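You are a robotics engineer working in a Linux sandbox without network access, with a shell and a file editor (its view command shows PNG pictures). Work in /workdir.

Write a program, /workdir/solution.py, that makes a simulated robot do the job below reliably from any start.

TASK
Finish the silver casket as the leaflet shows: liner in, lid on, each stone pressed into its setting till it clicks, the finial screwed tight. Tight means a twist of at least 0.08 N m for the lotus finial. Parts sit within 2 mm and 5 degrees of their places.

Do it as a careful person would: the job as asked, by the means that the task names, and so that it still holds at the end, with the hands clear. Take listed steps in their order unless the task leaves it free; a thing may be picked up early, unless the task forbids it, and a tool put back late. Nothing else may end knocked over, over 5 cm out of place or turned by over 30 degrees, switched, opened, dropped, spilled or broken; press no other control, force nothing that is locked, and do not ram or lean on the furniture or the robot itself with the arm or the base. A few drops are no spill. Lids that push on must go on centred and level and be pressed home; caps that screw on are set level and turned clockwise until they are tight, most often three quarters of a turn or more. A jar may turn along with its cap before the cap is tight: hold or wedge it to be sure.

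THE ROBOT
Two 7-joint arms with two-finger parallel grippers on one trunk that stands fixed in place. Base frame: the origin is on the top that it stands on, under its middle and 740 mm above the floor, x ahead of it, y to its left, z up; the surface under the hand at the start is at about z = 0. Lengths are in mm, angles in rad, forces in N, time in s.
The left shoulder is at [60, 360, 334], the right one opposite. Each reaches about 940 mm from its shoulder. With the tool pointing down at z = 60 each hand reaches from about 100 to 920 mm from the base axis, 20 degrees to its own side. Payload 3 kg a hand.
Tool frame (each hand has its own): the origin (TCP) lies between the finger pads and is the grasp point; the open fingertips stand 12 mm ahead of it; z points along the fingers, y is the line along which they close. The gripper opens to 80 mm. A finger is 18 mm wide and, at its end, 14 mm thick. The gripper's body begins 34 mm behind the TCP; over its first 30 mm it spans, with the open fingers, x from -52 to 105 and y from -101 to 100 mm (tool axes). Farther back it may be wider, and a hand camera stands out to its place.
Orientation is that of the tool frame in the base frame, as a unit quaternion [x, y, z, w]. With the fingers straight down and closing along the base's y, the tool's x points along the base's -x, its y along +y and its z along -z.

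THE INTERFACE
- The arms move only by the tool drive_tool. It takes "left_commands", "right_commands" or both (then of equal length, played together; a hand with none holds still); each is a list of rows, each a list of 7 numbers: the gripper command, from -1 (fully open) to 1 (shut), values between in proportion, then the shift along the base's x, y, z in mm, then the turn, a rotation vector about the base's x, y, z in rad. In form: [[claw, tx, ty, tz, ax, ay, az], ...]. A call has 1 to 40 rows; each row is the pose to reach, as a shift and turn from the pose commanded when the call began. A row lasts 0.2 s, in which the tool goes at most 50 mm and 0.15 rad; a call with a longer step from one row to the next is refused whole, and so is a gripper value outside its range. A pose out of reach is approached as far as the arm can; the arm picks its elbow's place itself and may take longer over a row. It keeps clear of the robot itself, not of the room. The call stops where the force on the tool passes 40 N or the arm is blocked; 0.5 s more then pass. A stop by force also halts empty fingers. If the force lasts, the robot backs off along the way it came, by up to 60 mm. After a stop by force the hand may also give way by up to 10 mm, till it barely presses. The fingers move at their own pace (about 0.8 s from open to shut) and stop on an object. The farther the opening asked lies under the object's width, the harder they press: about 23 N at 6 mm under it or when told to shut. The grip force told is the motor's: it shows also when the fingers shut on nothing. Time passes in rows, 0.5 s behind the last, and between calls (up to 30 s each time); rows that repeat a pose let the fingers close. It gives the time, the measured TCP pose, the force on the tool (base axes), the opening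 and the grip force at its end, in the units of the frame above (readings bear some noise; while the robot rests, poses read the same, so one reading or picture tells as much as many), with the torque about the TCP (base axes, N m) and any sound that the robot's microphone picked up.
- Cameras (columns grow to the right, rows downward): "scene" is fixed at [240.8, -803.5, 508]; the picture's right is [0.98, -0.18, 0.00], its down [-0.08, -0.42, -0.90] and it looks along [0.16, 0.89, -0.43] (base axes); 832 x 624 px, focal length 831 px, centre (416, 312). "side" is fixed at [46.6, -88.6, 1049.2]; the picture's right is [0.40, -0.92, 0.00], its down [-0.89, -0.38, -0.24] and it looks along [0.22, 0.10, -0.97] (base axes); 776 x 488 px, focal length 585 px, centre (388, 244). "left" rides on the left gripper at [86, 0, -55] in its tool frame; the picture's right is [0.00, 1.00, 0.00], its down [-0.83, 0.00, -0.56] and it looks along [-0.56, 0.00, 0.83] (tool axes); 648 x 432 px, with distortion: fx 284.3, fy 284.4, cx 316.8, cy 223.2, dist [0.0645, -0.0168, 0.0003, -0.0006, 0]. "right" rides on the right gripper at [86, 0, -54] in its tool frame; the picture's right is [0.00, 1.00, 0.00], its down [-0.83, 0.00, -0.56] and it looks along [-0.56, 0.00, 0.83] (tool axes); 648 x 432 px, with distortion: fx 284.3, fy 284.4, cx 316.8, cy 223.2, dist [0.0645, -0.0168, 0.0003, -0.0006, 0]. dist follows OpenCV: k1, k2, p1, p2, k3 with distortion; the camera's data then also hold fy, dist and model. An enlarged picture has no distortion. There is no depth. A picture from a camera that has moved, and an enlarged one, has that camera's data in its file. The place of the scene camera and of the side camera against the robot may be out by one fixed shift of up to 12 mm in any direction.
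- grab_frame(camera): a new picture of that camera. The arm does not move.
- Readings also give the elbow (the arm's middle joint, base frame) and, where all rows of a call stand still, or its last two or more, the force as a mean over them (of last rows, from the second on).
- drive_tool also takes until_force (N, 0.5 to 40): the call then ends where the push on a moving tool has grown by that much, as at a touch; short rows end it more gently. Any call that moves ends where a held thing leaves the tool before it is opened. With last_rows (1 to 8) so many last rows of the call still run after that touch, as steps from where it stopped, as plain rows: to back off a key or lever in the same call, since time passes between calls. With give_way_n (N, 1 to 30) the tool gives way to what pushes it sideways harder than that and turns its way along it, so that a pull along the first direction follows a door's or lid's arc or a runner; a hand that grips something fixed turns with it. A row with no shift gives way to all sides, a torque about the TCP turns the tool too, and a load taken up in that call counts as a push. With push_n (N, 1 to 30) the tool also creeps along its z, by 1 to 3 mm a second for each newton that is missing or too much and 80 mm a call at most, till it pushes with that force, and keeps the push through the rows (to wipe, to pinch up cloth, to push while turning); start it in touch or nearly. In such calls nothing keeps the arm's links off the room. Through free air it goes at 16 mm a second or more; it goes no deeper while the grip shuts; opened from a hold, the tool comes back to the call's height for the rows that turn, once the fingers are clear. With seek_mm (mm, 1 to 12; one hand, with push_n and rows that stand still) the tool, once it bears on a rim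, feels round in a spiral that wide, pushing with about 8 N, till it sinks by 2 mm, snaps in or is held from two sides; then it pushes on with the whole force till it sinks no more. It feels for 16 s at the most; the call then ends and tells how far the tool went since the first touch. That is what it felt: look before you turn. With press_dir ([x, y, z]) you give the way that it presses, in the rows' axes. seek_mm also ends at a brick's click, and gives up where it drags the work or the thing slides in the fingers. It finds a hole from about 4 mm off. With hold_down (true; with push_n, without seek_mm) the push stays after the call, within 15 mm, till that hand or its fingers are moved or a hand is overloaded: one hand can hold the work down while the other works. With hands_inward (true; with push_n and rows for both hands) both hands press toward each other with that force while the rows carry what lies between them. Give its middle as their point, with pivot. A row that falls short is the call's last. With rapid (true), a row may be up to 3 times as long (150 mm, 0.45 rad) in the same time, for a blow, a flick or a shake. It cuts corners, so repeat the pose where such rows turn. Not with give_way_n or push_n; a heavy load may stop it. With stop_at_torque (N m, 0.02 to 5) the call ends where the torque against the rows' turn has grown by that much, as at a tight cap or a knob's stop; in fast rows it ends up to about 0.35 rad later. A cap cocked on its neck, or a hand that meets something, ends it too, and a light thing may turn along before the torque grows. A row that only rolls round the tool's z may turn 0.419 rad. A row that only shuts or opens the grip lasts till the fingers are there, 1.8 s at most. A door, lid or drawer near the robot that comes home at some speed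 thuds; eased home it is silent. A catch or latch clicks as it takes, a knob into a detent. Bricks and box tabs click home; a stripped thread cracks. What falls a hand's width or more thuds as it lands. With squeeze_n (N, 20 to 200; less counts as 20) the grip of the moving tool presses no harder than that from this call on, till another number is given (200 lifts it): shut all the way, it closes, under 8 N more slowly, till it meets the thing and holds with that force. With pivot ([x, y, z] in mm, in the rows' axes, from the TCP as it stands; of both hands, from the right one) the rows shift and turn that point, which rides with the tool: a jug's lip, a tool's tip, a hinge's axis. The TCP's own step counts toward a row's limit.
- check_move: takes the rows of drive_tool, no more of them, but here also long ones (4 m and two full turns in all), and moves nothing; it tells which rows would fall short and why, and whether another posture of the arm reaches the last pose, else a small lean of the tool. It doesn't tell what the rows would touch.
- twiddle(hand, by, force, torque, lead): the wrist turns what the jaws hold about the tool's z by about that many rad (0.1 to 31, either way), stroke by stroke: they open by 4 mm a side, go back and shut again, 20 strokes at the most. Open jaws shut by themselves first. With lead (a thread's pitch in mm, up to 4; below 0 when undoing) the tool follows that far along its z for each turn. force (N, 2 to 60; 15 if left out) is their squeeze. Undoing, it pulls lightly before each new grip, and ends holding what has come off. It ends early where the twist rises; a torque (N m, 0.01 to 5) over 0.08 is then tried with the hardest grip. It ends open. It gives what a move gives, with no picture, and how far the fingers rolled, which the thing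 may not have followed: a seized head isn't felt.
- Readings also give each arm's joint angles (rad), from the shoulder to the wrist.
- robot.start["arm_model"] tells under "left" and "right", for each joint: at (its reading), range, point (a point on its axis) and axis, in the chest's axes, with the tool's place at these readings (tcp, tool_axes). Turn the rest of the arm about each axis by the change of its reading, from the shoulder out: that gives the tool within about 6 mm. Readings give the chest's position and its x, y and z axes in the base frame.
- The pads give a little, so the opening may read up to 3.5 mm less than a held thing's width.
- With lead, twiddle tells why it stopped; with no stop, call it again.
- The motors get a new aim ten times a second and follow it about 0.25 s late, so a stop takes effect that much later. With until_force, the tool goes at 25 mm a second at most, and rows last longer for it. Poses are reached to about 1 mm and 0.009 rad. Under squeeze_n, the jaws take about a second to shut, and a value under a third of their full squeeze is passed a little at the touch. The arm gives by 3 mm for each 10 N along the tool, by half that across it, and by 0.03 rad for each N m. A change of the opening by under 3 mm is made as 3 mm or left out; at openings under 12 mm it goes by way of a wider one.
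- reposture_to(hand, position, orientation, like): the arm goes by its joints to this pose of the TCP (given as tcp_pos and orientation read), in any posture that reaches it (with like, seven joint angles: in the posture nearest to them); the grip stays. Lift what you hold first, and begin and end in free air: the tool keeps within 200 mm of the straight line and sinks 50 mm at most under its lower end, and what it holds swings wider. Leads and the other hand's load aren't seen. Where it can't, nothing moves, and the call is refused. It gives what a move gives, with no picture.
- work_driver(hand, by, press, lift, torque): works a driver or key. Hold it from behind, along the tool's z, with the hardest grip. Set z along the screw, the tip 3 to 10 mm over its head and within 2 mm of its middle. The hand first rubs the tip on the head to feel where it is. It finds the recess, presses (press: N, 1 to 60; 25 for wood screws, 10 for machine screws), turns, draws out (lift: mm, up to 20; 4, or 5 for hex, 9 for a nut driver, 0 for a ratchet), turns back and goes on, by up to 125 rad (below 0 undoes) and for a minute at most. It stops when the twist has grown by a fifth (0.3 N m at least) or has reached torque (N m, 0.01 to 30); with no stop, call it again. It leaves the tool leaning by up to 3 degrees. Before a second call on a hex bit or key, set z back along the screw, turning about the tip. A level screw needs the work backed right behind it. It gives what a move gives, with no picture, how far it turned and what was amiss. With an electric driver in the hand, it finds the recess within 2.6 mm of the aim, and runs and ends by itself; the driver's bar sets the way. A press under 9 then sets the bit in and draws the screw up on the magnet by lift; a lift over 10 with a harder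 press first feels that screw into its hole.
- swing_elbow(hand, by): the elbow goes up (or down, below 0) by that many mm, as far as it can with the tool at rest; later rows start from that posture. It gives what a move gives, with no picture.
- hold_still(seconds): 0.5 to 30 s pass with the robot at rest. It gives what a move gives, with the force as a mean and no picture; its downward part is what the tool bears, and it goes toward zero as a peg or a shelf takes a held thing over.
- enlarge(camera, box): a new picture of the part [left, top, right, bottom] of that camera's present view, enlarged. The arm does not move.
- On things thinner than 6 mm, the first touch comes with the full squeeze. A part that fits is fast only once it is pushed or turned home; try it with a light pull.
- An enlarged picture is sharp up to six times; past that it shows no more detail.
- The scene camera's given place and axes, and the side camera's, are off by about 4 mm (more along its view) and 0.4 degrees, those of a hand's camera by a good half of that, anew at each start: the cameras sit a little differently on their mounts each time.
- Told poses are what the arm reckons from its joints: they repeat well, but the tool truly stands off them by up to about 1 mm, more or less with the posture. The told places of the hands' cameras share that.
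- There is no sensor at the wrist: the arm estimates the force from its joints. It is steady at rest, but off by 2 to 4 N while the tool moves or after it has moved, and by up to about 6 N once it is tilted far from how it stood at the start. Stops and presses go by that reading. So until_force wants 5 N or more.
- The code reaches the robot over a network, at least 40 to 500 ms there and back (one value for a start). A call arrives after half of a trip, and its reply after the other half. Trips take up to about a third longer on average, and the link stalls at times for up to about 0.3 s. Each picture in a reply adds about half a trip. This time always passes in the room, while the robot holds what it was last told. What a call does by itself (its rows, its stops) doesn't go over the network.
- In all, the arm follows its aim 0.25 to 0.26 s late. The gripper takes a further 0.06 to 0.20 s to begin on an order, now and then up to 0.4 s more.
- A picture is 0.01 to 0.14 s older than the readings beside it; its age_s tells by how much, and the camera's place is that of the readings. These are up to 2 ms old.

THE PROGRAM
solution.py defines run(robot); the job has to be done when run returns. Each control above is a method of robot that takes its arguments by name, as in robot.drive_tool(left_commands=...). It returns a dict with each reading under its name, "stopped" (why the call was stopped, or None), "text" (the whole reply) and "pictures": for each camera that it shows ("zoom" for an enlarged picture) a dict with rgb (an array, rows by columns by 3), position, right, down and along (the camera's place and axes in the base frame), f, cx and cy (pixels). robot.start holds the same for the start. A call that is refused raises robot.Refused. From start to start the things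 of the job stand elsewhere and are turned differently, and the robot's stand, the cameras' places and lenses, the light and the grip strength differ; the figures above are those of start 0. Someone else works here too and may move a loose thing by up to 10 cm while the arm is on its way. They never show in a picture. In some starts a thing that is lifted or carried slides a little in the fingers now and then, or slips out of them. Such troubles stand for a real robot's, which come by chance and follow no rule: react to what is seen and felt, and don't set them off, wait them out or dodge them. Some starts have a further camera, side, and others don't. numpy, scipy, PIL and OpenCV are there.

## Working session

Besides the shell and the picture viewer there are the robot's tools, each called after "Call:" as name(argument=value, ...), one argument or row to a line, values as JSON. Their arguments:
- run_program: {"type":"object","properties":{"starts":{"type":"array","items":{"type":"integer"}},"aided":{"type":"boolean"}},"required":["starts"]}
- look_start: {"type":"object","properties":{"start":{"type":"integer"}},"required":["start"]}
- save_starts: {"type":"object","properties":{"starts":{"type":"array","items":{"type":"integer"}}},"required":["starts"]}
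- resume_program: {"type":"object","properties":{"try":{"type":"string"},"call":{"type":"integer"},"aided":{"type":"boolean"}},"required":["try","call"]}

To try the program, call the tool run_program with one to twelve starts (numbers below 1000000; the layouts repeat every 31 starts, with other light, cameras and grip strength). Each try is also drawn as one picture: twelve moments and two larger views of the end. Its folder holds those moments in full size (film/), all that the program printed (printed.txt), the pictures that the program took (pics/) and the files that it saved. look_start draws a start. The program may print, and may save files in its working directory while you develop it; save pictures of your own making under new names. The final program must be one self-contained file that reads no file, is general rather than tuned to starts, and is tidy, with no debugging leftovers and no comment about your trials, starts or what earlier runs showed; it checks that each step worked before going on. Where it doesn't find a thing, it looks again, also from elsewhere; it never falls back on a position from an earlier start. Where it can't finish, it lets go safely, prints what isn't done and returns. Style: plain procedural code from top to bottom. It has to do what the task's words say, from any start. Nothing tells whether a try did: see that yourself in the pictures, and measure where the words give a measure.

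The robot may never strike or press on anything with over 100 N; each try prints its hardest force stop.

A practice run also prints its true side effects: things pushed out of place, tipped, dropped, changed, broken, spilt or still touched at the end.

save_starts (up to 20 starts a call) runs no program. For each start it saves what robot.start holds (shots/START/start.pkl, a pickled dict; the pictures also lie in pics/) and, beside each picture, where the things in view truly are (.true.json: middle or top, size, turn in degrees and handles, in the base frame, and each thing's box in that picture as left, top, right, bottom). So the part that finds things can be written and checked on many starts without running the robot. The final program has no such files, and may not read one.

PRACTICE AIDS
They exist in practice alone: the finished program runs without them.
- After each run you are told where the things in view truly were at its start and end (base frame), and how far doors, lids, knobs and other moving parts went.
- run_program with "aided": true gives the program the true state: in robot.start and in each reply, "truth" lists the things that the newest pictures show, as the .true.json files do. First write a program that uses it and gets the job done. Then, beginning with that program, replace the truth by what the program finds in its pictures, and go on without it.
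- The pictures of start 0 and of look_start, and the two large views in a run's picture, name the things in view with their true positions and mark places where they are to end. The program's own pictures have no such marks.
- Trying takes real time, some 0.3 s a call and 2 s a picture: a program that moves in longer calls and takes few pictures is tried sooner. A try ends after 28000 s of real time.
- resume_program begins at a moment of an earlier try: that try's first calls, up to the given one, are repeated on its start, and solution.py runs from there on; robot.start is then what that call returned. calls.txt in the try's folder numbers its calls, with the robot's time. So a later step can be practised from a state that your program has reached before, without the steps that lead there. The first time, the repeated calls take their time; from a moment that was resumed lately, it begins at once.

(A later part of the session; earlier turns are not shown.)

```bash
cd /workdir; cat dev/src/80_assemble.py dev/src/90_main.py dev/src/99_trace.py dev/src/20_room.py
```

```text
# ---------------------------------------------------------------- putting the parts in their places

def held_pose(hand, part, hold):
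    """Where the held part now sits in the hand; None if it has slid too far to be set like that."""
    kind = part["kind"]
    view = view_of(hand, dict(part, pose=tool(hand) @ hold))
    expected = view["tool"] @ hold
    if kind in STONES:
        dump("held", kind, [view], expected, None)  #D
        outline = stone_outline(view, kind, middle(dict(part, pose=expected)))
        if outline is None:
            return None
        rim = -outline["reach"][COMPASS[:, 1].argmin()]             # the picture shows its base uppermost
        slid = (rim - project(view, corners(part, expected))[:, 1].min()) / magnification(view, expected[:3, 3])
        trace("in hand", kind, "slid", slid)  #D
        return hold if abs(slid) < 1.6 else None
    if kind == "finial":
        T, quality = fit_shape(kind, [view], expected, [1.5, 1.5, 0.1, 0.1, 0.1, 0.1])
        trace("in hand finial", difference(expected, T)[0], quality)  #D
        return hold if quality > 0.25 and apart(T, expected)[0] < 2.2 else None
    T, quality = best_shape(kind, [view], [(expected, [1, 1, 1, 1, 1, 1.5]), (expected, [3, 3, 3, 5, 5, 5])], 0.6)
    good = quality > 0.45 and lean(T) < 7
    trace("in hand", kind, "moved (tool axes)", (inverse(view["tool"]) @ T)[:3, 3] - hold[:3, 3], np.degrees(difference(expected, T)[1]), quality, good)  #D
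    return inverse(view["tool"]) @ T if good else None


def aim(hand, part, hold, job):
    """The tool pose that seats the held part."""
    now = tool(hand) @ hold
    goal = shift(*seat(job)[:3, 3]) @ turn(z=heading(seat(job)))
    if part["kind"] in ("garnet", "finial"):
        goal = shift(*goal[:3, 3]) @ turn(z=heading(now))
    else:
        goal = min((goal @ turn(z=by) for by in symmetries(part["kind"])), key=lambda T: apart(T, now)[1])
    if part["kind"] in CORNERS:
        upright = downward(heading(goal) - heading(now) + heading(tool(hand)) + 180, job["tilt"])
        return shift(*goal[:3, 3] - (upright @ hold)[:3, 3]) @ upright
    return goal @ inverse(hold)


def bring(hand, part, hold, job):
    """Carries the held part over its place and measures both. Gives how it is held there; None if
    it has to be put down again."""
    for _ in range(4):
        ways = placings(hand, part, hold, job)
        if ways and travel(hand, *ways[0][1:]):
            found = look_from_above(hand, job["host"]) or job["host"]["kind"] == "casket"     # that is bolted down
            return held_pose(hand, part, hold) if found else None
    return None


def set_box(hand, part, hold, target, job):
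    """Lowers the liner or the lid into the casket and presses it home. True if it then sits in
    its place; if it sticks on the way, the hand keeps it."""
    hover = tool(hand)
    entry = height = 42 if part["kind"] == "liner" else 12
    move(hand, above(target, entry + 4), stride=12)
    settle(hand, above(target, entry))
    for stride in (1.5, 1, 1):          # the rim may guide it in with a touch or two
        touched = height > 4 and lower(hand, height - 3, stride=stride)
        before, height = height, tool(hand)[2, 3] - target[2, 3]
        trace("box going down", touched, difference(target, tool(hand))[0], reading(hand, "ft_force"))  #D
        if not touched or height > before - 1:
            break
    if height < 5:
        lower(hand, 14, stride=0.6, force=18)
    trace("box down", part["kind"], difference(target, tool(hand))[0], reading(hand, "ft_force"))  #D
    if tool(hand)[2, 3] > target[2, 3] + 3:
        move(hand, hover, stride=6)
        return False
    let_go(by=12)
    part["pose"] = seat(job)
    if part["kind"] == "lid":
        move(hand, hover, stride=25)
        if not look_from_above(hand, part):
            return False
    return np.abs(part["pose"][:3, 3] - seat(job)[:3, 3]).max() < 2.5 and lean(part["pose"]) < 1.5


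def clicked():
    return state["heard"].rfind("snap") > state["heard"].rfind("pop")


def press(hand, target):
    """Presses with the shut fingertips, step by step and free of side force, till a click comes."""
    set_opening(hand, 0)
    move(hand, above(target, 10), stride=8)
    settle(hand, above(target, 7))
    idle = reading(hand, "ft_force")
    nudge(hand, (0, 0, -5), stride=0.8, rest=2)
    for _ in range(20):
        force = reading(hand, "ft_force") - idle
        trace("  press", difference(target, tool(hand))[0], force)  #D
        if clicked() or force[2] > 33 or tool(hand)[2, 3] < target[2, 3] - 3:
            break
        if not nudge(hand, (0.12 * force[0], 0.12 * force[1], -1), stride=0.5, rest=2):
            break
    trace("pressed", clicked(), difference(target, tool(hand))[0], reading(hand, "ft_force") - idle)  #D
    nudge(hand, (0, 0, 33), stride=10)


def feel_in(hand, target):
    """Lowers the held stone into the mouth of its setting, trying round about while it lands on the rim."""
    move(hand, above(target, 10), stride=8)
    for aside in [(0, 0, 0), *oval(1, 1, 0, count=6)[[0, 3, 1, 4, 2, 5], 0], (0, 0, 0)]:
        rise(hand, target[2, 3] + 8)
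        settle(hand, shift(*aside) @ above(target, 6), within=0.25)
        idle = reading(hand, "ft_force")
        nudge(hand, (0, 0, -5), stride=0.8, rest=2)
        trace("stone down", aside, difference(target, tool(hand))[0], reading(hand, "ft_force") - idle)  #D
        if tool(hand)[2, 3] < target[2, 3] + 2.2 or reading(hand, "ft_force")[2] < idle[2] + 3.5:
            break


def set_stone(hand, part, hold, target, job):
    """Stands a stone in the mouth of its setting and presses it home. True if it clicked in;
    otherwise the hand takes it out again."""
    state["heard"] = ""
    feel_in(hand, target)
    let_go(by=6)
    top = seat(job)[:3, 3] + (0, 0, CORNERS[part["kind"]][:, 2].max())
    press(hand, pose(top, target[:3, :3]) @ shift(z=-FINGERTIP))
    if clicked():
        part["pose"] = target @ hold
        return True
    take_up(hand, part, above(target, 1.3), width_along(part, target[:3, 1]) + 8)
    return False


def twist(hand, by):
    """Turns the finial with the fingers. Gives how far they rolled and why they stopped."""
    reply = call("twiddle", hand=hand, by=by, force=15, torque=0.14, lead=PITCH * np.sign(by).item())
    trace("twist", by, reply.get("fingers rolled"), reply["stopped"], tool(hand)[:3, 3], reading(hand, "width"))  #D
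    return abs(reply.get("fingers rolled") or 0), reply["stopped"] or ""


def screw_on(hand, part, hold, target, job):
    """Sets the finial on the stud and screws it down. True if it ran down the thread to a tight
    stop; otherwise the hand takes it off again."""
    move(hand, above(target, 16), stride=8)
    settle(hand, above(target, 11), within=0.25)
    lower(hand, 12, stride=1, force=6)
    trace("finial down", difference(target, tool(hand))[0])  #D
    if tool(hand)[2, 3] < target[2, 3] + 7.6:
        keep()  #D
        turned, rolled, stop = 0, 0, ""
        while turned < 60 and not (stop and rolled < 1.5):      # a true stop comes again at once
            rolled, stop = twist(hand, 12.6)
            turned += max(rolled, 1)
            state["opening"][hand] = float(reading(hand, "width"))
            nudge(hand, (*(target - tool(hand))[:2, 3], 0), stride=2)
        if turned > 22 and "twist" in stop:
            part["pose"], state["held"] = seat(job), None
            nudge(hand, (0, 0, 28), stride=7)
            return True
        for _ in range(3):
            if reading(hand, "grasp_force") < 3:
                twist(hand, -25.0)
        set_opening(hand, 0)
    nudge(hand, (0, 0, 20), stride=4)
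    return False


def next_part(kind):
    """The likeliest loose part of that kind; looks over the bench again if none is known."""
    for again in range(3):
        if again:
            survey()
        loose = [part for part in parts_of(kind) if not part.get("set")]
        if loose:
            return max(loose, key=lambda part: part["score"])
    raise Stuck(f"no loose {kind} is to be seen")


def attempt(part, job):
    """Takes a part up and sets it in its place (True), or on a free spot for a better grip."""
    plan = approach(part, job)
    if plan is None:
        return False
    hand = plan["hand"]
    if not take_up(hand, part, plan["tool"], plan["opening"]):
        state["refused"][hand].append(plan["q"])
        survey()
        return False
    hold = bring(*state["held"], job) if plan["final"] else None
    if hold is not None:
        state["held"] = (hand, part, hold)
        setter = set_stone if part["kind"] in STONES else screw_on if part["kind"] == "finial" else set_box
        if setter(hand, part, hold, aim(hand, part, hold, job), job):
            return True
    if state["held"]:
        job["detours"] += 1
        put_down(job, plan["after"])
    return False


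def install(job):
    """Goes on fetching a part of the job's kind until one sits in its place."""
    for _ in range(16):
        part = next_part(job["kind"])
        part["score"] = 2
        job["ease"], job["setter"], job["tilt"] = easiest_placing(part, job)
        try:
            if attempt(part, job):
                part["set"] = True
                return
        except Slipped:
            trace("slipped")  #D
            survey()
    raise Stuck(f"the {job['kind']} would not go in its place")


# ---------------------------------------------------------------- the job

# Each step: the part, what it goes on, its place there, and how far it stands proud at first.
STEPS = ([("liner", "casket", (0, 0, 16), 0), ("lid", "casket", (0, 0, 46), 0)]
         + [(kind, "lid", (*at, LID_TOP), 1.5) for kind in STONES for at in SETTINGS[kind]]
         + [("finial", "lid", (0, 0, BOSS_TOP), 4)])


def begin(robot):
    start = robot.start
    state.clear()
    state.update(robot=robot, now=start, heard="", parts=[], missing=[], surveys=0, held=None, steps=list(STEPS), random=np.random.default_rng(0),
                 arms=start["arm_model"], chest=np.array(start["chest position"], float),
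                 opening={hand: 80.0 for hand in HANDS}, parked={hand: False for hand in HANDS},
                 refused={hand: [] for hand in HANDS})
    state["lens"] = {hand: start["pictures"][hand] for hand in HANDS}
    state["told mount"] = {hand: inverse(tool(hand)) @ told_camera(state["lens"][hand]) for hand in HANDS}
    state["mount"] = dict(state["told mount"])
    unseen = np.clip(1.5 * (MAP_X - 340), 90, 275) + 900 * (MAP_X > 740)
    state["ground"] = np.maximum(robot_heights(), unseen).astype(np.float32)
    map_obstacles()


def prepare():
    """Calibrates the hand cameras, maps the bench and makes sure of the casket's place."""
    for hand in HANDS:
        hand_back_off(hand)
    for hand in HANDS:
        calibrate(hand)
    for _ in range(4):
        survey()
        for casket in parts_of("casket"):
            if inspect(casket):
                return
            state["missing"].append(("casket", middle(casket)))
            casket["set"] = False
    raise Stuck("the casket is not to be seen")


def assemble():
    while state["steps"]:
        keep()  #D
        kind, host, at, proud = state["steps"][0]
        install(dict(kind=kind, host=parts_of(host)[0], at=at, proud=proud, detours=0))
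        state["steps"].pop(0)


def withdraw():
    """Lowers whatever is still held until it rests, lets go and lifts the hands clear."""
    if state["held"]:
        hand, state["held"] = state["held"][0], None
        for _ in range(6):
            if lower(hand, 80, stride=2.5, force=7):
                break
        set_opening(hand, reading(hand, "width") + 12)
    map_obstacles()
    for hand in HANDS:
        come_out(hand)


def run(robot):
    begin(robot)
    try:
        prepare()
        assemble()
    except (Stuck, robot.Refused) as reason:
        print(f"Stopped: {reason}. Not done:", ", ".join(step[0] for step in state["steps"]))
    withdraw()
np.set_printoptions(precision=2, suppress=True, linewidth=200, legacy="1.25")  #D
def trace(*words):  #D
    line = " ".join([f"[{state.get('now',{}).get('time_s',0):.0f}]"] + [str(round(float(w), 2) if isinstance(w, (float, np.floating)) else w) for w in words])  #D
    if state.get("offline"): print(line)  #D
    else: open("trace.txt", "a").write(line + "\n")  #D
def show(T): return np.r_[T[:3, 3], heading(T), lean(T)]  #D
def check(part):  #D
    near = [t for t in state.get("truth") or [] if part["kind"] in t["name"].split()[-1]]  #D
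    if near:  #D
        t = min(near, key=lambda t: np.linalg.norm(t["centre"] - middle(part)))  #D
        trace("   truth err", part["kind"], middle(part) - t["centre"], "yaw", (heading(part["pose"]) - t["yaw"] + 45) % 90 - 45, "tilt", t["tilt"])  #D
def keep():  #D
    import pickle; pickle.dump({k: v for k, v in state.items() if k not in ("robot", "now", "heights")}, open("state_%02d_%.2f.pkl" % (11 - len(state["steps"]), state["now"]["time_s"]), "wb"))  #D
def dump(tag, kind, views, start, spread):  #D
    if state.get("offline") or state.get("dumped") is views[-1]["rgb"]: return  #D
    import pickle; state["dumped"] = views[-1]["rgb"]; state["dumps"] = state.get("dumps", 0) + 1  #D
    pickle.dump((kind, [{k: v for k, v in view.items() if k != "log"} for view in views], start, spread, state.get("truth")), open("fit_%04d_%03d_%s_%s.pkl" % (state["now"]["time_s"], state["dumps"], tag, kind), "wb"))  #D
def watch(control, reply):  #D
    for hand in HANDS if "left_tcp_pos" in reply else ():  #D
        q = np.array(reply[hand + "_joint angles"]); old = state.setdefault("oldq", {}).get(hand, q)  #D
        if abs(q[2] - old[2]) > .45 or hand not in state["oldq"]: trace("  swivel", hand, control, reading(hand, "tcp_pos"), q); state["oldq"][hand] = q  #D
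# ---------------------------------------------------------------- keeping clear of things

CELL = 2.0                                  # the bench is mapped in squares of this size
MAP_X, MAP_Y = np.meshgrid(np.arange(-200, 800, CELL), np.arange(-900, 900, CELL), indexing="ij")
PLATE = 104.0                               # the height of the plate that juts out from the camera post

HAND_BODY = np.vstack([
    lattice([-14, 0, 14], np.linspace(-100, 100, 19), [-34]),
    lattice([-22, 22], np.linspace(-102, 102, 19), [-62, -110]),
    lattice([-52, -40, -29], [-22, -8, 8, 22], [-44, -66, -89]),
    *[lattice([x], [-17, 0, 17], [z]) for x, z in ((93, -47), (102, -60), (111, -73), (74, -61), (50, -85))],
    lattice([-60, 0, 60], [-60, 0, 60], [-108, -170])])


def finger_points(opening, shutting=False):
    """Points round the fingers, or round all that they sweep as they shut."""
    across = np.arange(opening / 2 + 14.5, 3 if shutting else opening / 2, -4.65)
    tip = lattice(np.linspace(-9, 9, 5), across, [FINGERTIP, 4, -6])
    root = lattice([-10, 0, 10], opening / 2 + np.array([14, 20, 26]), [-22])
    return np.vstack([tip, root, tip * [1, -1, 1], root * [1, -1, 1]])


def cells(points):
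    """The map's row and column under each point."""
    i = np.rint((points[..., 0] - MAP_X[0, 0]) / CELL).astype(int)
    j = np.rint((points[..., 1] - MAP_Y[0, 0]) / CELL).astype(int)
    return i.clip(0, MAP_X.shape[0] - 1), j.clip(0, MAP_X.shape[1] - 1)


def disc(radius):
    steps = np.arange(-round(radius / CELL), round(radius / CELL) + 1) * CELL
    return (np.hypot(steps[:, None], steps) < radius + 0.9).astype(np.uint8)


def distance_within(mask):
    """For each square of the mask, how far away the nearest square outside it is."""
    return cv2.distanceTransform(mask.astype(np.uint8), cv2.DIST_L2, 3) * CELL


def footprint(points):
    """The map's squares under the convex hull of the points."""
    mask = np.zeros(MAP_X.shape, np.uint8)
    i, j = cells(points)
    cv2.fillConvexPoly(mask, cv2.convexHull(np.c_[j, i].astype(np.int32)), 1)
    return mask > 0


def robot_heights():
    """The heights of the robot's own fixed parts: camera post, its leaning pole, arm bases."""
    x, y = MAP_X, np.abs(MAP_Y)
    shoulder = np.hypot(np.maximum(x - 60, 0), y - 360)
    return np.max([
        46.0 * (np.hypot(x, y) < 51),
        62.0 * ((x < 36) & (y < 36)),
        PLATE * ((x < 73) & (y < 29)),
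        (y < 22) * np.clip(115 + 3.7 * (20 - x), 0, 900),
        142.0 * (shoulder < 101),
        400.0 * (shoulder < 70)], 0).astype(np.float32)


def map_obstacles(without=None):
    """Maps the height of all that stands on the bench, grown by several margins."""
    heights = state["ground"].copy()
    for part in state["parts"]:
        if part is not without:
            for solid in SOLIDS[part["kind"]]:
                points = apply(part["pose"], solid)
                heights = np.maximum(heights, footprint(points) * np.float32(points[:, 2].max()))
    state["heights"] = {margin: cv2.dilate(heights, disc(margin)) for margin in (2, 4, 8)}
    for margin in range(16, 89, 8):
        state["heights"][margin] = cv2.dilate(state["heights"][margin - 8], disc(8))


def clearance(tools, points, margin):
    """For each tool pose, how far the lowest of its points stays over the obstacles."""
    tools = np.array(tools)
    placed = points @ tools[:, :3, :3].transpose(0, 2, 1) + tools[:, None, :3, 3]
    heights = state["heights"][margin][cells(placed)]
    under_plate = (heights == PLATE) & (placed[..., 0] > 54 + margin) & (placed[..., 2] < 70)
    return (placed[..., 2] - heights * ~under_plate).min(1)


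def crowding(tools, points, prices):
    """A cost for each tool pose: the prices of the margins within which its points come near a thing."""
    return sum(np.where(clearance(tools, points, margin) < spare, price, 0) for margin, spare, price in prices)


def body_crowding(tools):
    return crowding(tools, HAND_BODY, ((2, 2.5, np.inf), (4, 4, 3), (8, 6, 2), (16, 6, 1), (56, 6, 0.3)))


def finger_crowding(tools, opening, shutting=False):
    return crowding(tools, finger_points(opening, shutting), ((2, 0.3, np.inf), (8, 0.3, 1), (16, 0.3, 0.3)))


def arm_clearance(hand, q, margin=48):
    """For each posture, how far the forearm and the wrist stay over the obstacles."""
    tcp, R, points, _ = forward(hand, q)
    elbow, wrist, flange = points[:, 3], points[:, 4], tcp - 195 * R[:, :, 2]
    balls = np.stack([flange] + [wrist + k * (elbow - wrist) for k in (-0.05, 0.1, 0.25, 0.4)], 1)
    spare = (balls[..., 2] - 56 - state["heights"][margin][cells(balls)]).min(1)
    return np.minimum(spare, elbow[:, 2] - 330)
```

```bash
cd /workdir; cat dev/src/30_move.py dev/src/40_see.py; cat dev/off.py; cat dev/sum.sh dev/tr.sh dev/resume.sh
```

```text
# ---------------------------------------------------------------- moving

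def call(control, **arguments):
    """Calls a control of the robot, keeps its readings and what was heard, and watches the held part."""
    reply = getattr(state["robot"], control)(**arguments)
    if "left_tcp_pos" in reply:
        state["now"] = reply
    if "truth" in reply: state["truth"] = reply["truth"]  #D
    state["calls"] = state.get("calls", 0) + 1  #D
    watch(control, reply)  #D
    state["heard"] += str(reply.get("heard") or "")
    if reply.get("heard") or (reply.get("stopped") and "asked" not in reply["stopped"]): trace("!!", control, reply.get("heard"), (reply.get("stopped") or "")[:100])  #D
    if state["held"] and ("left the tool" in str(reply.get("stopped")) or reading(state["held"][0], "width") < 1):
        state["held"] = None
        raise Slipped()
    return reply


def reading(hand, name):
    return np.array(state["now"][f"{hand}_{name}"], float)


def holds(hand, part):
    """Whether the fingers stand as far apart as a proper grip on the part has them."""
    return reading(hand, "width") > {"liner": 1.5, "lid": 11, "finial": 13}.get(part["kind"], 6)


def tool(hand):
    return pose(reading(hand, "tcp_pos"), Rotation.from_quat(reading(hand, "orientation")).as_matrix())


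def rows_for(hand, changes):
    """Commands that take the tool through these shifts and turns, the grip staying as it is."""
    claw = 1 - state["opening"][hand] / 40
    return {f"{hand}_commands": [[float(v) for v in (claw, *step, *spin)] for step, spin in changes]}


def nudge(hand, step, spin=(0, 0, 0), stride=45.0, rest=0, **options):
    """Shifts and turns the tool from where it was last sent. True if nothing stopped it."""
    step, spin = np.array(step, float), np.array(spin, float)
    count = min(int(np.ceil(max(np.linalg.norm(step) / stride, np.linalg.norm(spin) / 0.14, 1))), 40 - rest)
    shares = [k / count for k in range(1, count + 1)] + [1.0] * rest
    return not call("drive_tool", **rows_for(hand, [(s * step, s * spin) for s in shares]), **options)["stopped"]


def can_reach(hand, targets):
    """Whether the robot can take the tool through these poses from where it is."""
    text = call("check_move", **rows_for(hand, [difference(tool(hand), T) for T in targets]))["text"]
    if "fall short" in text: trace("cannot reach", hand, targets[-1][:3, 3], text[28:150])  #D
    return "fall short" not in text


def move(hand, target, **options):
    """Moves the tool in a straight line. True if it got there."""
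    free = nudge(hand, *difference(tool(hand), target), **options)
    gap, angle = apart(tool(hand), target)
    if not (free and gap < 4 and angle < 2): trace("move fell short", hand, target[:3, 3], gap, angle, free)  #D
    return free and gap < 4 and angle < 2


def settle(hand, target, within=0.3, **options):
    """Corrects the tool's pose until it reads as the target."""
    for share in (1, 0.8, 0.6, 0.6, 0.6):
        step, spin = difference(tool(hand), target)
        free = nudge(hand, share * step, share * spin, stride=1.5 if options else 4.0, rest=2, **options)
        gap, angle = apart(tool(hand), target)
        if not free or gap < within and angle < 0.5:
            break


def set_opening(hand, opening):
    state["opening"][hand] = float(np.clip(opening, 0, 80))
    nudge(hand, (0, 0, 0))


def lower(hand, depth, stride=3.0, force=9):
    """Lowers the tool gently by depth or until it touches. True if it touched."""
    return not nudge(hand, (0, 0, -depth), stride=stride, until_force=force)


def rise(hand, z):
    """Takes the tool straight up to the height z, as far as the arm can."""
    if tool(hand)[2, 3] < z - 3:
        nudge(hand, (0, 0, z - tool(hand)[2, 3]))


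def tool_path(hand, start, end, count):
    """The postures and the tool's poses on the way from one posture to another."""
    q = np.linspace(start, end, count)
    return q, [pose(p, axes) for p, axes in zip(*forward(hand, q)[:2])]


def hand_points(hand):
    """Points round the hand and what it holds, in the tool's frame."""
    points = [HAND_BODY, finger_points(state["opening"][hand])]
    if state["held"] and state["held"][0] == hand:
        points.append(corners(*state["held"][1:]))
    return np.vstack(points)


def swing_is_clear(hand, start, end):
    """Whether the hand and the arm stay well clear while the joints go from start to end."""
    q, tools = tool_path(hand, start, end, 30)
    return clearance(tools, hand_points(hand), 16).min() > 25 and arm_clearance(hand, q).min() > -5


def glide(hand, target, q):
    """Leads the tool along the way that it takes when the joints go to q. True if it got there."""
    joints = reading(hand, "joint angles")
    tools = tool_path(hand, joints, q, int(np.clip(np.abs(q - joints).max() / 0.05, 4, 39)))[1][1:-1] + [target]
    try:
        if can_reach(hand, tools):
            call("drive_tool", **rows_for(hand, [difference(tool(hand), T) for T in tools]))
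    except state["robot"].Refused:
        return False
    return apart(tool(hand), target)[0] < 5


def swing(hand, target, q):
    """Takes the arm by its joints to the target, in the posture q. True if it got there."""
    try:
        call("reposture_to", hand=hand, position=target[:3, 3].tolist(), like=q.tolist(),
             orientation=Rotation.from_matrix(target[:3, :3]).as_quat().tolist())
    except state["robot"].Refused as refusal:
        trace("swing refused", hand, target[:3, 3], q, refusal)  #D
        return False
    if np.abs(reading(hand, "joint angles") - q).max() > .3: trace("posture differs", reading(hand, "joint angles"), q)  #D
    return apart(tool(hand), target)[0] < 5


def swing_by_stages(hand, target, q):
    """The same swing in short stages, which the arm takes where it refuses the whole."""
    stages, tools = tool_path(hand, reading(hand, "joint angles"), q, 7)
    return all(swing(hand, T, stage) for T, stage in zip(tools[1:-1] + [target], stages[1:]))


def raised(hand, target, q, z):
    """The target and its posture carried straight up to the height z; None if out of reach."""
    top = at_height(target, max(z, target[2, 3]))
    for height in np.linspace(target[2, 3], top[2, 3], 5)[1:]:
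        rows, reached = solve_joints(hand, at_height(target, height)[None], q[None], 9, relax=0.03)
        q = rows[0]
        if not reached[0]:
            return None
    return top, q


def gates(hand, T, q):
    """Roomy poses at travelling height that a free, straight line joins to the pose T with the
    posture q, each with the posture there; the nearest first."""
    top = at_height(T, max(TRANSITS[0], T[2, 3]))
    exits = np.vstack([(0, 0, 0), lattice((60, 120, 200), (0, 40, -40, 80, -80), (0, 25))])    # how far, which way, tilt
    ends = np.array([shift(*top[:3, 3]) @ turn(z=way) @ shift(far, 0, tilt) @ turn(y=-tilt) @ turn(z=-way) @ pose(axes=T[:3, :3])
                     for far, way, tilt in exits])
    q, points, good = np.tile(q, (len(ends), 1)), hand_points(hand), True
    free = [clearance([T], point[None], 2)[0] > 0 for point in points]      # the map overstates the arms' bases
    for share in np.linspace(0, 1, 11)[1:]:
        tools = T + share * (ends - T)
        q, reached = solve_joints(hand, tools, q, 7, relax=0.04)
        good = good & reached & (clearance(tools, points[free], 2) > 0) & (arm_clearance(hand, q) > 0)
    tightness = (exits @ (1, 0, 12) + 300 * (clearance(ends, points, 40) < 10) + 400 * (q[:, 5] < -0.35)
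                 + 300 * (arm_clearance(hand, q, 80) < 0) + 300 * (shoulder_gap(hand, q) < 270))
    good &= clearance(ends, points, 2) > 0
    return [(ends[i], q[i]) for i in np.argsort(tightness) if good[i]]


def line_to(hand, target):
    """The tool's poses on the straight line to the target."""
    step, spin = difference(tool(hand), target)
    return [varied(tool(hand), share * np.r_[step, np.degrees(spin)]) for share in np.linspace(0, 1, 16)]


def line_clearance(hand, target):
    """How far the hand stays over the obstacles on the straight line to the target."""
    return clearance(line_to(hand, target), hand_points(hand), 8).min()


def steer(hand, target):
    """Moves the tool in a straight line, slowly where it passes close by things. True if it got there."""
    return apart(tool(hand), target)[0] < 3 or move(hand, target, stride=30 if line_clearance(hand, target) > 4 else 4)


def come_out(hand):
    """Takes the tool from among the things up to travelling height."""
    for end, _ in gates(hand, tool(hand), reading(hand, "joint angles"))[:5]:
        if apart(tool(hand), end)[0] < 3 or can_reach(hand, line_to(hand, end)) and steer(hand, end):
            break


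def swing_over(hand, target, q):
    """Takes the tool through free air, no higher than it has to, to a place right over the target."""
    come_out(hand)
    way = target, q
    for z in TRANSITS:
        way = raised(hand, target, q, z) or way
        rise(hand, z)
        if swing_is_clear(hand, reading(hand, "joint angles"), way[1]):
            return swing(hand, *way) or swing_by_stages(hand, *way) or glide(hand, *way)
    trace("no clear swing", hand, target[:3, 3], z)  #D
    return False


def waypoint(hand, x, y, z):
    """Swings the hand to a free place on its own side, if need be from high over the bench."""
    target = shift(x, SIDE[hand] * y, z) @ downward(SIDE[hand] * np.degrees(np.arctan2(y - 360, x - 60)))
    q = postures(hand, [target])[0][0]
    if swing_over(hand, target, q):
        return True
    hand_back_off(hand)
    level = pose(tool(hand)[:3, 3], downward(0)[:3, :3])
    return tool(hand)[2, 3] > 400 and swing(hand, level, postures(hand, [level])[0][0]) and swing_over(hand, target, q)


def hand_back_off(hand):
    """Draws the hand up and toward the free middle of its reach, by a level way if it cannot rise."""
    rise(hand, 430)
    middle = pose((430, SIDE[hand] * 250, 430), tool(hand)[:3, :3])
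    if not move(hand, middle):
        level = at_height(middle, tool(hand)[2, 3] - 10)
        if clearance(line_to(hand, level)[3:], hand_points(hand), 2).min() > 4 and move(hand, level):
            move(hand, middle)


def park(hand):
    if not state["parked"][hand]:
        state["parked"][hand] = waypoint(hand, 170, 760, 430)
    if not state["parked"][hand]:
        raise Stuck(f"the {hand} arm cannot be moved out of the way")


def way_is_clear(hand, target):
    return line_clearance(hand, target) > 4 and can_reach(hand, [target])


def travel(hand, target, q, height=0):
    """Parks the other arm and brings this one to that height over the target, where its posture
    is to be q. True if it got there and can go on down."""
    park(HANDS[hand == "left"])
    state["parked"][hand] = False
    end = shift(z=height) @ target
    near = apart(tool(hand), end)[0] < 30 and (np.abs(reading(hand, "joint angles") - q) < [0.5] * 6 + [1.7]).all()
    if near and line_clearance(hand, end) > 4 and can_reach(hand, [end, target]) and move(hand, end):
        return True
    way_in = next(iter(gates(hand, end, q)), None)
    if way_in and (swing_over(hand, *way_in)
                   or waypoint(hand, 400, 150, 170 if state["held"] else 400) and swing_over(hand, *way_in)):
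        if can_reach(hand, [way_in[0], end, target]):
            straight = np.linalg.norm(way_in[0][:2, 3] - end[:2, 3]) < 1
            if (straight or steer(hand, way_in[0])) and steer(hand, end):
                return True
    trace("travel failed", hand, target[:3, 3], q, way_in and way_in[0][:3, 3])  #D
    state["refused"][hand].append(q)
    return False


def travel_to_any(targets, costs=None, hands=HANDS):
    """Brings a hand to the easiest of the tool poses. Gives the hand, or None."""
    costs = body_crowding(targets) + (0 if costs is None else np.array(costs))
    options = []
    for hand in hands:
        q, effort = postures(hand, targets)
        total = costs + effort + 0.7 * state["parked"][hand]
        options += [(total[i], hand, i, q[i]) for i in np.flatnonzero(np.isfinite(total))]
    for _, hand, i, q in sorted(options, key=lambda option: option[0])[:6]:
        if travel(hand, targets[i], q):
            return hand
    return None


# ---------------------------------------------------------------- pictures

def told_camera(picture):
    return pose(picture["position"], np.array([picture["right"], picture["down"], picture["along"]]).T)


def make_view(hand, picture):
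    """A hand camera's picture, with the tool's pose and the calibrated camera's pose."""
    holder = told_camera(picture) @ inverse(state["told mount"][hand])
    smooth = cv2.GaussianBlur(np.asarray(picture["rgb"], np.float32), (0, 0), 0.8)
    view = dict(picture, hand=hand, tool=holder, camera=holder @ state["mount"][hand],
                opening=float(reading(hand, "width")), log=np.log(smooth + 12))
    grain = np.median(np.linalg.norm(np.diff(view["log"], axis=0), axis=2))
    return dict(view, free=unobstructed(view), grain=grain)


def project(view, points):
    """Where points of the base frame fall in a view, in pixels."""
    seen = apply(inverse(view["camera"]), points)
    depth = np.maximum(seen[..., 2], 1)
    x, y = seen[..., 0] / depth, seen[..., 1] / depth
    if view.get("dist") is not None:
        k1, k2, p1, p2, k3 = view["dist"]
        r2 = np.minimum(x * x + y * y, 2.5)
        gain = 1 + r2 * (k1 + r2 * (k2 + r2 * k3))
        x, y = (x * gain + 2 * p1 * x * y + p2 * (r2 + 2 * x * x),
                y * gain + 2 * p2 * x * y + p1 * (r2 + 2 * y * y))
    return np.stack([view["cx"] + view["f"] * x, view["cy"] + view.get("fy", view["f"]) * y], -1) - 0.5


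def sample(image, pixels):
    """The image's values at an array of pixels (rows by columns by 2)."""
    return cv2.remap(image, pixels.astype(np.float32), None, cv2.INTER_LINEAR, borderMode=cv2.BORDER_REPLICATE)


def unobstructed(view):
    """The part of a view that the hand's own fingers leave free."""
    mask = np.zeros(view["rgb"].shape[:2], np.uint8)
    mask[5:-3, 4:-4] = 1
    inner = view["opening"] / 2 - 0.4
    for side in (1, -1):
        for block in (lattice([-9.4, 9.4], [inner, inner + 16], [-7, 12.2]),
                      np.vstack([lattice([-11, 11], [inner + 8, inner + 21], [-5]),
                                 lattice([-12, 12], [inner + 14, inner + 32], [-40])])):
            outline = project(view, apply(view["tool"], block * [1, side, 1]))
            cv2.fillConvexPoly(mask, cv2.convexHull(outline.astype(np.int32)), 0)
    return mask


def wide_view(hand):
    return make_view(hand, call("grab_frame", camera=hand)["pictures"][hand])


def close_view(hand, points, margin):
    """An enlarged view of the points, with a margin round them."""
    lens = dict(state["lens"][hand], camera=tool(hand) @ state["mount"][hand])
    sideways = margin * np.vstack([lens["camera"][:3, :2].T, -lens["camera"][:3, :2].T])
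    pixels = project(lens, points[:, None] + sideways).reshape(-1, 2)
    size = np.array(lens["rgb"].shape[1::-1])
    low = np.clip(pixels.min(0), 0, size - 40)
    high = np.clip(pixels.max(0), low + 40, size)
    reply = call("enlarge", camera=hand, box=[int(v) for v in (*low, *high)])
    return make_view(hand, reply["pictures"]["zoom"])


import sol,pickle,time,types,json,glob,os,re,numpy as np,cv2
from sol import *
from vis import sheet
def start(n):
    begin(types.SimpleNamespace(start=pickle.load(open('/workdir/shots/%d/start.pkl'%n,'rb')))); state['offline']=True
def pic(f):
    f=os.path.splitext(f)[0]; c=json.load(open(f+'.json')); c['rgb']=cv2.imread(f+'.png')[:,:,::-1].copy(); return c
def view(f,hand,w):
    state['now']=dict(state['now'],**{hand+'_width':w}); return make_view(hand,pic(f))
def surveyed(n,run='013'):
    start(n); fs=[f for f in sorted(glob.glob('/workdir/runs/%s_start%d/pics/*.png'%(run,n))) if '/000_' not in f and 'zoom' not in f]
    return [view(f,'left' if 'left' in f else 'right',8) for f in fs]
def truth(n):
    out={}
    for f in glob.glob('/workdir/shots/%d/pics/*.true.json'%n):
        for t in json.load(open(f))['things']: out[(t['name'],tuple(t['centre']))]=t
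    return list(out.values())
SET=[0,1,3,6,10,11,12,14,19,25,28,30]
K4=np.load('/workdir/dev/k004.npy'); K4T=pose(K4[:3],turn(*K4[3:6])[:3,:3])
def pk(f,hand='right',w=None):
    c=pickle.load(open(f,'rb')); state['now']=dict(state['now'],**{hand+'_width':c['reading'][hand+'_width'] if w is None else w}); return make_view(hand,c)
def draw(v,P,col=(0,255,0),im=None):
    im=v['rgb'][:,:,::-1].copy() if im is None else im
    for u in project(v,P): cv2.circle(im,(int(round(u[0]*8)),int(round(u[1]*8))),8,col,-1,cv2.LINE_AA,3)
    return im
def scene(n):
    f='/tmp/scene%d.pkl'%n; start(n)
    if not os.path.exists(f):
        vs=surveyed(n); found=read_bench(vs,[]); T=truth(n)
        for p in found:
            if sum(o['kind']==p['kind'] for o in state['parts'])<len(SETTINGS.get(p['kind'],'1')): state['parts'].append(p)
        for p in state['parts']:
            t=min(T,key=lambda t:np.hypot(*(t['centre']-middle(p))[:2]))
            if p['kind'] in STONES and p['kind'] in t['name']: p['pose']=shift(*t['centre'])@turn(z=t['yaw'])@turn(y=t['tilt'])@shift(z=-5)
        pickle.dump((state['parts'],state['ground']),open(f,'wb'))
    state['parts'],state['ground']=pickle.load(open(f,'rb'))
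    by=lambda k:[p for p in state['parts'] if p['kind']==k]; casket=by('casket')[0]; lid=by('lid')[0]
    return [dict(kind='liner',host=casket,at=(0,0,16),proud=0,p=by('liner')[0]),dict(kind='lid',host=casket,at=(0,0,46),proud=0,p=lid)]+[dict(kind=k,host=lid,at=(*a,10),proud=1.5,p=p) for k in STONES for a,p in zip(SETTINGS[k],by(k))]+[dict(kind='finial',host=lid,at=(0,0,24),proud=4,p=by('finial')[0])]
def fit(f):
    kind,vs,T,sp,tr=pickle.load(open(f,'rb'))
    for v in vs: v['log']=np.log(cv2.GaussianBlur(np.asarray(v['rgb'],np.float32),(0,0),.8)+12); v['grain']=np.median(np.linalg.norm(np.diff(v['log'],axis=0),axis=2))
    return kind,vs,T,sp,tr
def kept(run,step,k=0):
    n=int(run.split('start')[1]); start(n); now=state['now']
    state.update(pickle.load(open(sorted(glob.glob('/workdir/runs/%s/state_%02d_*.pkl'%(run,step)))[k],'rb'))); state['offline']=True; state['now']=dict(now); map_obstacles()
def ideal(n):
    """scene from the truth"""
    start(n); T=truth(n); by=lambda k:[t for t in T if t['name'].endswith(k)]
    def P(kind,t,h): return dict(kind=kind,score=1,pose=shift(*t['centre'])@turn(z=t['yaw'])@turn(y=t['tilt'])@shift(z=-h))
    board=[P('board',t,4) for t in by('board')]
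    c=by('silver casket'); casket=P('casket',c[0],32) if c else dict(kind='casket',score=1,pose=shift(*CASK[n],0)@turn(z=-90))
    casket['set']=True
    parts=[casket]+board+[P('liner',t,14) for t in by('liner')]+[P('lid',t,16) for t in by('lid') if 'casket' in t['name']]+[P(k,t,5) for k in STONES for t in by(k)]+[P('finial',t,17) for t in by('finial')]
    g=1.75*(MAP_X-600)
    for t in by('leaflet'):
        o=(MAP_X-t['centre'][0]+1j*(MAP_Y-t['centre'][1]))*np.exp(-1j*np.radians(t['yaw']+90))
        g=np.maximum(g,1.75*(o.real+96+3)-5*np.maximum(np.abs(o.imag)-225,0))
    g=g.clip(0,272)+900*(MAP_X>690)
    g=np.max([g,np.clip(1.4*(np.abs(MAP_Y-casket['pose'][1,3])-450),0,210),robot_heights()],0)
    for t in by('link rest'):
        m=footprint(apply(shift(*t['centre'])@turn(z=t['yaw']),block(t['size'][0]/2+2,t['size'][1]/2+2,1))).astype(np.uint8); g=np.maximum(g,16*m+27*cv2.erode(m,disc(10)))
    state['ground']=g.astype(np.float32); state['parts']=parts
    by=lambda k:[p for p in parts if p['kind']==k]; lid=(by('lid')+[dict(kind='lid',pose=casket['pose']@shift(z=46))])[0]
    return [dict(kind='liner',host=casket,at=(0,0,16),proud=0,p=p) for p in by('liner')]+[dict(kind='lid',host=casket,at=(0,0,46),proud=0,p=p) for p in by('lid')]+[dict(kind=k,host=lid,at=(*a,10),proud=1.5,p=p) for k in STONES for a,p in zip(SETTINGS[k],by(k))]+[dict(kind='finial',host=lid,at=(0,0,24),proud=4,p=p) for p in by('finial')]
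CASK={0: (263, 10), 1: (263, 60), 2: (263, 60), 3: (213, 110), 4: (263, 60), 5: (213, 10), 6: (263, 110), 7: (263, 110), 8: (263, 60), 9: (263, 60), 10: (213, 60), 12: (263, 260), 13: (213, 10), 14: (263, 60), 15: (263, 10), 16: (263, 60), 17: (263, 60), 18: (213, 110), 19: (263, 110), 20: (263, 10), 21: (263, 60), 22: (263, 160), 23: (263, 60), 24: (263, 60), 26: (263, 60), 27: (263, 60), 28: (263, 460), 29: (263, 60), 30: (213, 10),11:(263,60),25:(263,160)}
#!/bin/bash
# sum.sh RUN : counts of notable trace events
for d in /workdir/runs/$1_start*; do t=$d/trace.txt; [ -f $t ] || continue
echo "$(basename $d) surv $(grep -c '] survey' $t) slip $(grep -c 'slipped' $t) down $(grep -c 'put down' $t) travelfail $(grep -c 'travel failed' $t) noswing $(grep -c 'no clear swing' $t) refused $(grep -c 'swing refused' $t) short $(grep -c 'fell short' $t) pressF $(grep -c 'pressed False' $t) blocked $(grep -c 'blocked\|grip lost' $t) None $(grep -c 'plan.*None' $t) slid>1.6 $(awk '/ slid /{v=$NF<0?-$NF:$NF; if(v>=1.6)n++}END{print n+0}' $t) thud $(grep -c 'thud' $t) pop $(grep -c 'pop' $t) maxpress $(awk '/pressed/{gsub(/[][]/," "); if($NF>m)m=$NF}END{print m}' $t)"
done
#!/bin/bash
# tr.sh RUN from to [width]
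awk -F'[][]' -v a=$2 -v b=$3 '$2>=a && $2<=b' /workdir/runs/$1/trace.txt | grep -v "${SKIP:-  press\|survey\|truth err}" | sed 's/  */ /g; s/\[ /[/g; s/ \]/]/g' | sed -E "s/(plans [a-z]+ \[\([^)]*\)).*/\1/" | cut -c1-${4:-150}
#!/bin/bash
# resume.sh RUN STEP [extra] -> builds solution.py that resumes at the kept state of that step; prints call number
f=$(ls /workdir/runs/$1/state_$(printf %02d $2)_*.pkl | sort -t_ -k4 -n | ${PICK:-head -1}); t=$(basename $f .pkl | cut -d_ -f3)
cat > /tmp/res.py <<F

def run(robot):
    import pickle
    state.clear(); state.update(pickle.load(open("$f", "rb")), robot=robot, now=robot.start)
    if "left_tcp_pos" not in robot.start: call("hold_still", seconds=0.5)
    map_obstacles()
    try:
        resumed()
    except Stuck as reason:
        print("Not done:", reason)
    withdraw()
def resumed(): assemble()
F
[ -n "$3" ] && cat $3 >> /tmp/res.py
/workdir/dev/build.sh dev /tmp/res.py
echo "time $t"; grep -n "" /workdir/runs/$1/calls.txt | python3 -c "
import sys,re
t=$t; L=[l for l in sys.stdin]
for l in L:
    m=re.search(r'(\d+\.\d+) s',l)
    if m and abs(float(m.group(1))-t)<.6: print(l[:110].rstrip())"
```

```bash
cd /workdir; ls runs/039_start49 | head -30; ls runs/039_start46 | head -30; grep -n "" runs/039_start49/trace.txt | awk -F'[][]' '$2>1470' | cut -c1-220 | head -50
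```

```text
calls.txt
film
film.png
fit_0093_001_shape_casket.pkl
fit_0115_002_shape_liner.pkl
fit_0145_003_shape_casket.pkl
fit_0145_004_shape_liner.pkl
fit_0188_005_shape_lid.pkl
fit_0244_006_shape_lid.pkl
fit_0271_007_shape_casket.pkl
fit_0271_008_shape_lid.pkl
fit_0297_009_shape_lid.pkl
fit_0325_010_stone_turquoise.pkl
fit_0340_011_stone_turquoise.pkl
fit_0400_012_stone_turquoise.pkl
fit_0431_013_shape_lid.pkl
fit_0431_014_held_turquoise.pkl
fit_0492_015_stone_turquoise.pkl
fit_0507_016_stone_turquoise.pkl
fit_0556_017_stone_turquoise.pkl
fit_0584_018_shape_lid.pkl
fit_0584_019_held_turquoise.pkl
fit_0640_020_stone_amethyst.pkl
fit_0691_021_stone_amethyst.pkl
fit_0712_022_stone_amethyst.pkl
fit_0738_023_shape_lid.pkl
fit_0738_024_held_amethyst.pkl
fit_0793_025_stone_amethyst.pkl
fit_0814_026_stone_amethyst.pkl
fit_0868_027_stone_amethyst.pkl
calls.txt
film
film.png
fit_0083_001_shape_casket.pkl
fit_0092_002_shape_liner.pkl
fit_0099_003_shape_liner.pkl
fit_0135_004_shape_liner.pkl
fit_0227_005_shape_liner.pkl
fit_0249_006_shape_casket.pkl
fit_0249_007_shape_liner.pkl
pics
printed.txt
solution.py
state_00_83.50.pkl
trace.txt
251:[1472]   press [-0.33  0.93  0.93] [ 1.3 -2.  12.2]
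252:[1474]   press [0.07 0.83 0.73] [ 0.1 -0.8 11.6]
253:[1476] !! drive_tool snap 
254:[1476]   press [ 0.37  0.93 -0.17] [-0.7 -0.6 12.2]
255:[1476] pressed True [ 0.37  0.93 -0.17] [-0.7 -0.6 12.2]
256:[1477] plan garnet [500. -90.   5.] None
257:[1526] survey [('boa', 0.75, 290, -62), ('fin', 0.39, 305, -47), ('gar', 0.39, 190, 64)]
258:[1526] plan garnet [190.    64.    61.48] None
259:[1551] stone garnet [183.24  63.91  56.31  63.57   0.19] [(0, 22, 0.96), (170, 10, 0.78), (69, 9, 0.81), (20, 15, 0.88), (136, -4, 0.69)]
260:[1551]    truth err garnet [ 0.25 -0.1   0.31] yaw -2.43 tilt 0
261:[1551] plan garnet [183.25  63.9   61.31] None
262:[1551] plan garnet [183.25  63.9   61.31] None
263:[1571] stone garnet [183.18  64.1   56.41 129.43   0.55] [(1, 21, 0.95), (170, 13, 0.81), (69, 8, 0.8), (51, -1, 0.78), (143, -2, 0.73)]
264:[1571]    truth err garnet [0.17 0.06 0.41] yaw -26.57 tilt 0
265:[1571] plan garnet [183.17  64.06  61.41] None
266:[1571] plan garnet [183.17  64.06  61.41] None
267:[1592] stone garnet [183.13  63.98  56.39  43.43   0.42] [(0, 21, 0.94), (172, 13, 0.8), (71, 10, 0.82), (52, -1, 0.77), (144, -4, 0.69)]
268:[1592]    truth err garnet [ 0.16 -0.05  0.39] yaw -22.57 tilt 0
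269:[1592] plan garnet [183.16  63.95  61.39] None
270:[1592] plan garnet [183.16  63.95  61.39] None
271:[1612] stone garnet [183.09  64.08  56.46 114.63   0.77] [(1, 21, 0.94), (170, 15, 0.81), (66, 9, 0.82), (52, 2, 0.79), (144, -2, 0.72)]
272:[1612]    truth err garnet [0.1  0.01 0.46] yaw -41.37 tilt 0
273:[1612] plan garnet [183.1   64.01  61.46] None
274:[1612] plan garnet [183.1   64.01  61.46] None
275:[1633] stone garnet [183.2   64.06  56.48 121.09   0.37] [(0, 21, 0.94), (177, 14, 0.81), (71, 9, 0.8), (52, 0, 0.76), (146, -6, 0.65)]
276:[1633]    truth err garnet [0.22 0.03 0.48] yaw -34.91 tilt 0
277:[1633] plan garnet [183.22  64.03  61.48] None
278:[1633] plan garnet [183.22  64.03  61.48] None
279:[1654] stone garnet [ 183.15   63.83   56.32 -158.74    0.17] [(0, 21, 0.95), (175, 12, 0.8), (70, 9, 0.81), (52, -3, 0.8), (143, -5, 0.66)]
280:[1654]    truth err garnet [ 0.15 -0.19  0.32] yaw -44.74 tilt 0
281:[1654] plan garnet [183.15  63.81  61.32] None
282:[1654] plan garnet [183.15  63.81  61.32] None
283:[1675] stone garnet [ 183.06   63.81   56.47 -144.11    0.56] [(1, 21, 0.95), (174, 14, 0.8), (70, 8, 0.78), (53, 0, 0.79), (137, -3, 0.72)]
284:[1675]    truth err garnet [ 0.11 -0.21  0.47] yaw -30.11 tilt 0
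285:[1675] plan garnet [183.11  63.79  61.47] None
286:[1675] plan garnet [183.11  63.79  61.47] None
287:[1695] stone garnet [183.09  64.02  56.34  42.7    0.04] [(0, 21, 0.94), (173, 12, 0.8), (65, 9, 0.84), (53, 0, 0.78), (149, -4, 0.68)]
288:[1695]    truth err garnet [0.09 0.02 0.34] yaw -23.3 tilt 0
289:[1695] plan garnet [183.09  64.02  61.34] None
290:[1695] plan garnet [183.09  64.02  61.34] None
291:[1716] stone garnet [183.22  63.93  56.31 115.92   0.34] [(0, 21, 0.95), (174, 9, 0.77), (69, 8, 0.79), (51, -4, 0.78), (147, 0, 0.7)]
292:[1716]    truth err garnet [ 0.25 -0.06  0.31] yaw -40.08 tilt 0
293:[1716] plan garnet [183.25  63.94  61.31] None
294:[1716] plan garnet [183.25  63.94  61.31] None
295:[1736] stone garnet [183.13  64.03  56.43 120.31   0.42] [(0, 21, 0.95), (169, 11, 0.78), (65, 9, 0.82), (46, -1, 0.72), (148, -1, 0.69)]
296:[1736]    truth err garnet [0.15 0.01 0.43] yaw -35.69 tilt 0
297:[1736] plan garnet [183.15  64.01  61.43] None
298:[1736] plan garnet [183.15  64.01  61.43] None
299:[1757] stone garnet [183.03  63.95  56.41 119.11   0.4 ] [(0, 21, 0.95), (172, 13, 0.8), (71, 9, 0.8), (52, -2, 0.78), (143, -6, 0.65)]
300:[1757]    truth err garnet [ 0.06 -0.07  0.41] yaw -36.89 tilt 0
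```

```bash
cd /workdir; grep -n "survey" runs/039_start49/trace.txt | cut -c1-330; ls runs/039_start49/pics | wc -l; ls runs/039_start49/state*; grep -n -i "grab_frame\|enlarge" runs/039_start49/calls.txt | awk '{print}' | awk -F'[ ]+' '1' | sed -n '1,400p' | grep -E " 14[789][0-9]\.| 15[0-5][0-9]\." | cut -c1-140
```

```text
5:[67] survey [('boa', 0.73, 290, -62), ('lin', 0.69, 338, 210), ('tur', 0.68, 170, -176), ('gar', 0.61, 410, -180), ('tur', 0.61, 366, -6), ('gar', 0.6, 296, -224), ('gar', 0.59, 414, -122), ('ame', 0.59, 178, 280), ('gar', 0.58, 226, -126), ('ame', 0.54, 312, 86), ('lid', 0.43, 232, 372), ('fin', 0.43, 308, -47)]
224:[1286] survey [('boa', 0.74, 288, -62), ('gar', 0.61, 226, -126), ('gar', 0.51, 500, -90), ('fin', 0.43, 306, -49)]
257:[1526] survey [('boa', 0.75, 290, -62), ('fin', 0.39, 305, -47), ('gar', 0.39, 190, 64)]
338
runs/039_start49/state_00_93.80.pkl
runs/039_start49/state_01_170.00.pkl
runs/039_start49/state_02_297.10.pkl
runs/039_start49/state_03_476.20.pkl
runs/039_start49/state_04_622.90.pkl
runs/039_start49/state_05_778.50.pkl
runs/039_start49/state_06_937.80.pkl
runs/039_start49/state_07_1025.40.pkl
runs/039_start49/state_08_1200.30.pkl
runs/039_start49/state_09_1477.20.pkl
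936:936 1488.9 s grab_frame
940:940 1494.8 s grab_frame
944:944 1499.2 s grab_frame
949:949 1511.0 s grab_frame
953:953 1515.4 s grab_frame
957:957 1520.0 s grab_frame
961:961 1526.3 s grab_frame
969:969 1545.4 s enlarge
972:972 1548.9 s enlarge
974:974 1551.3 s enlarge
```

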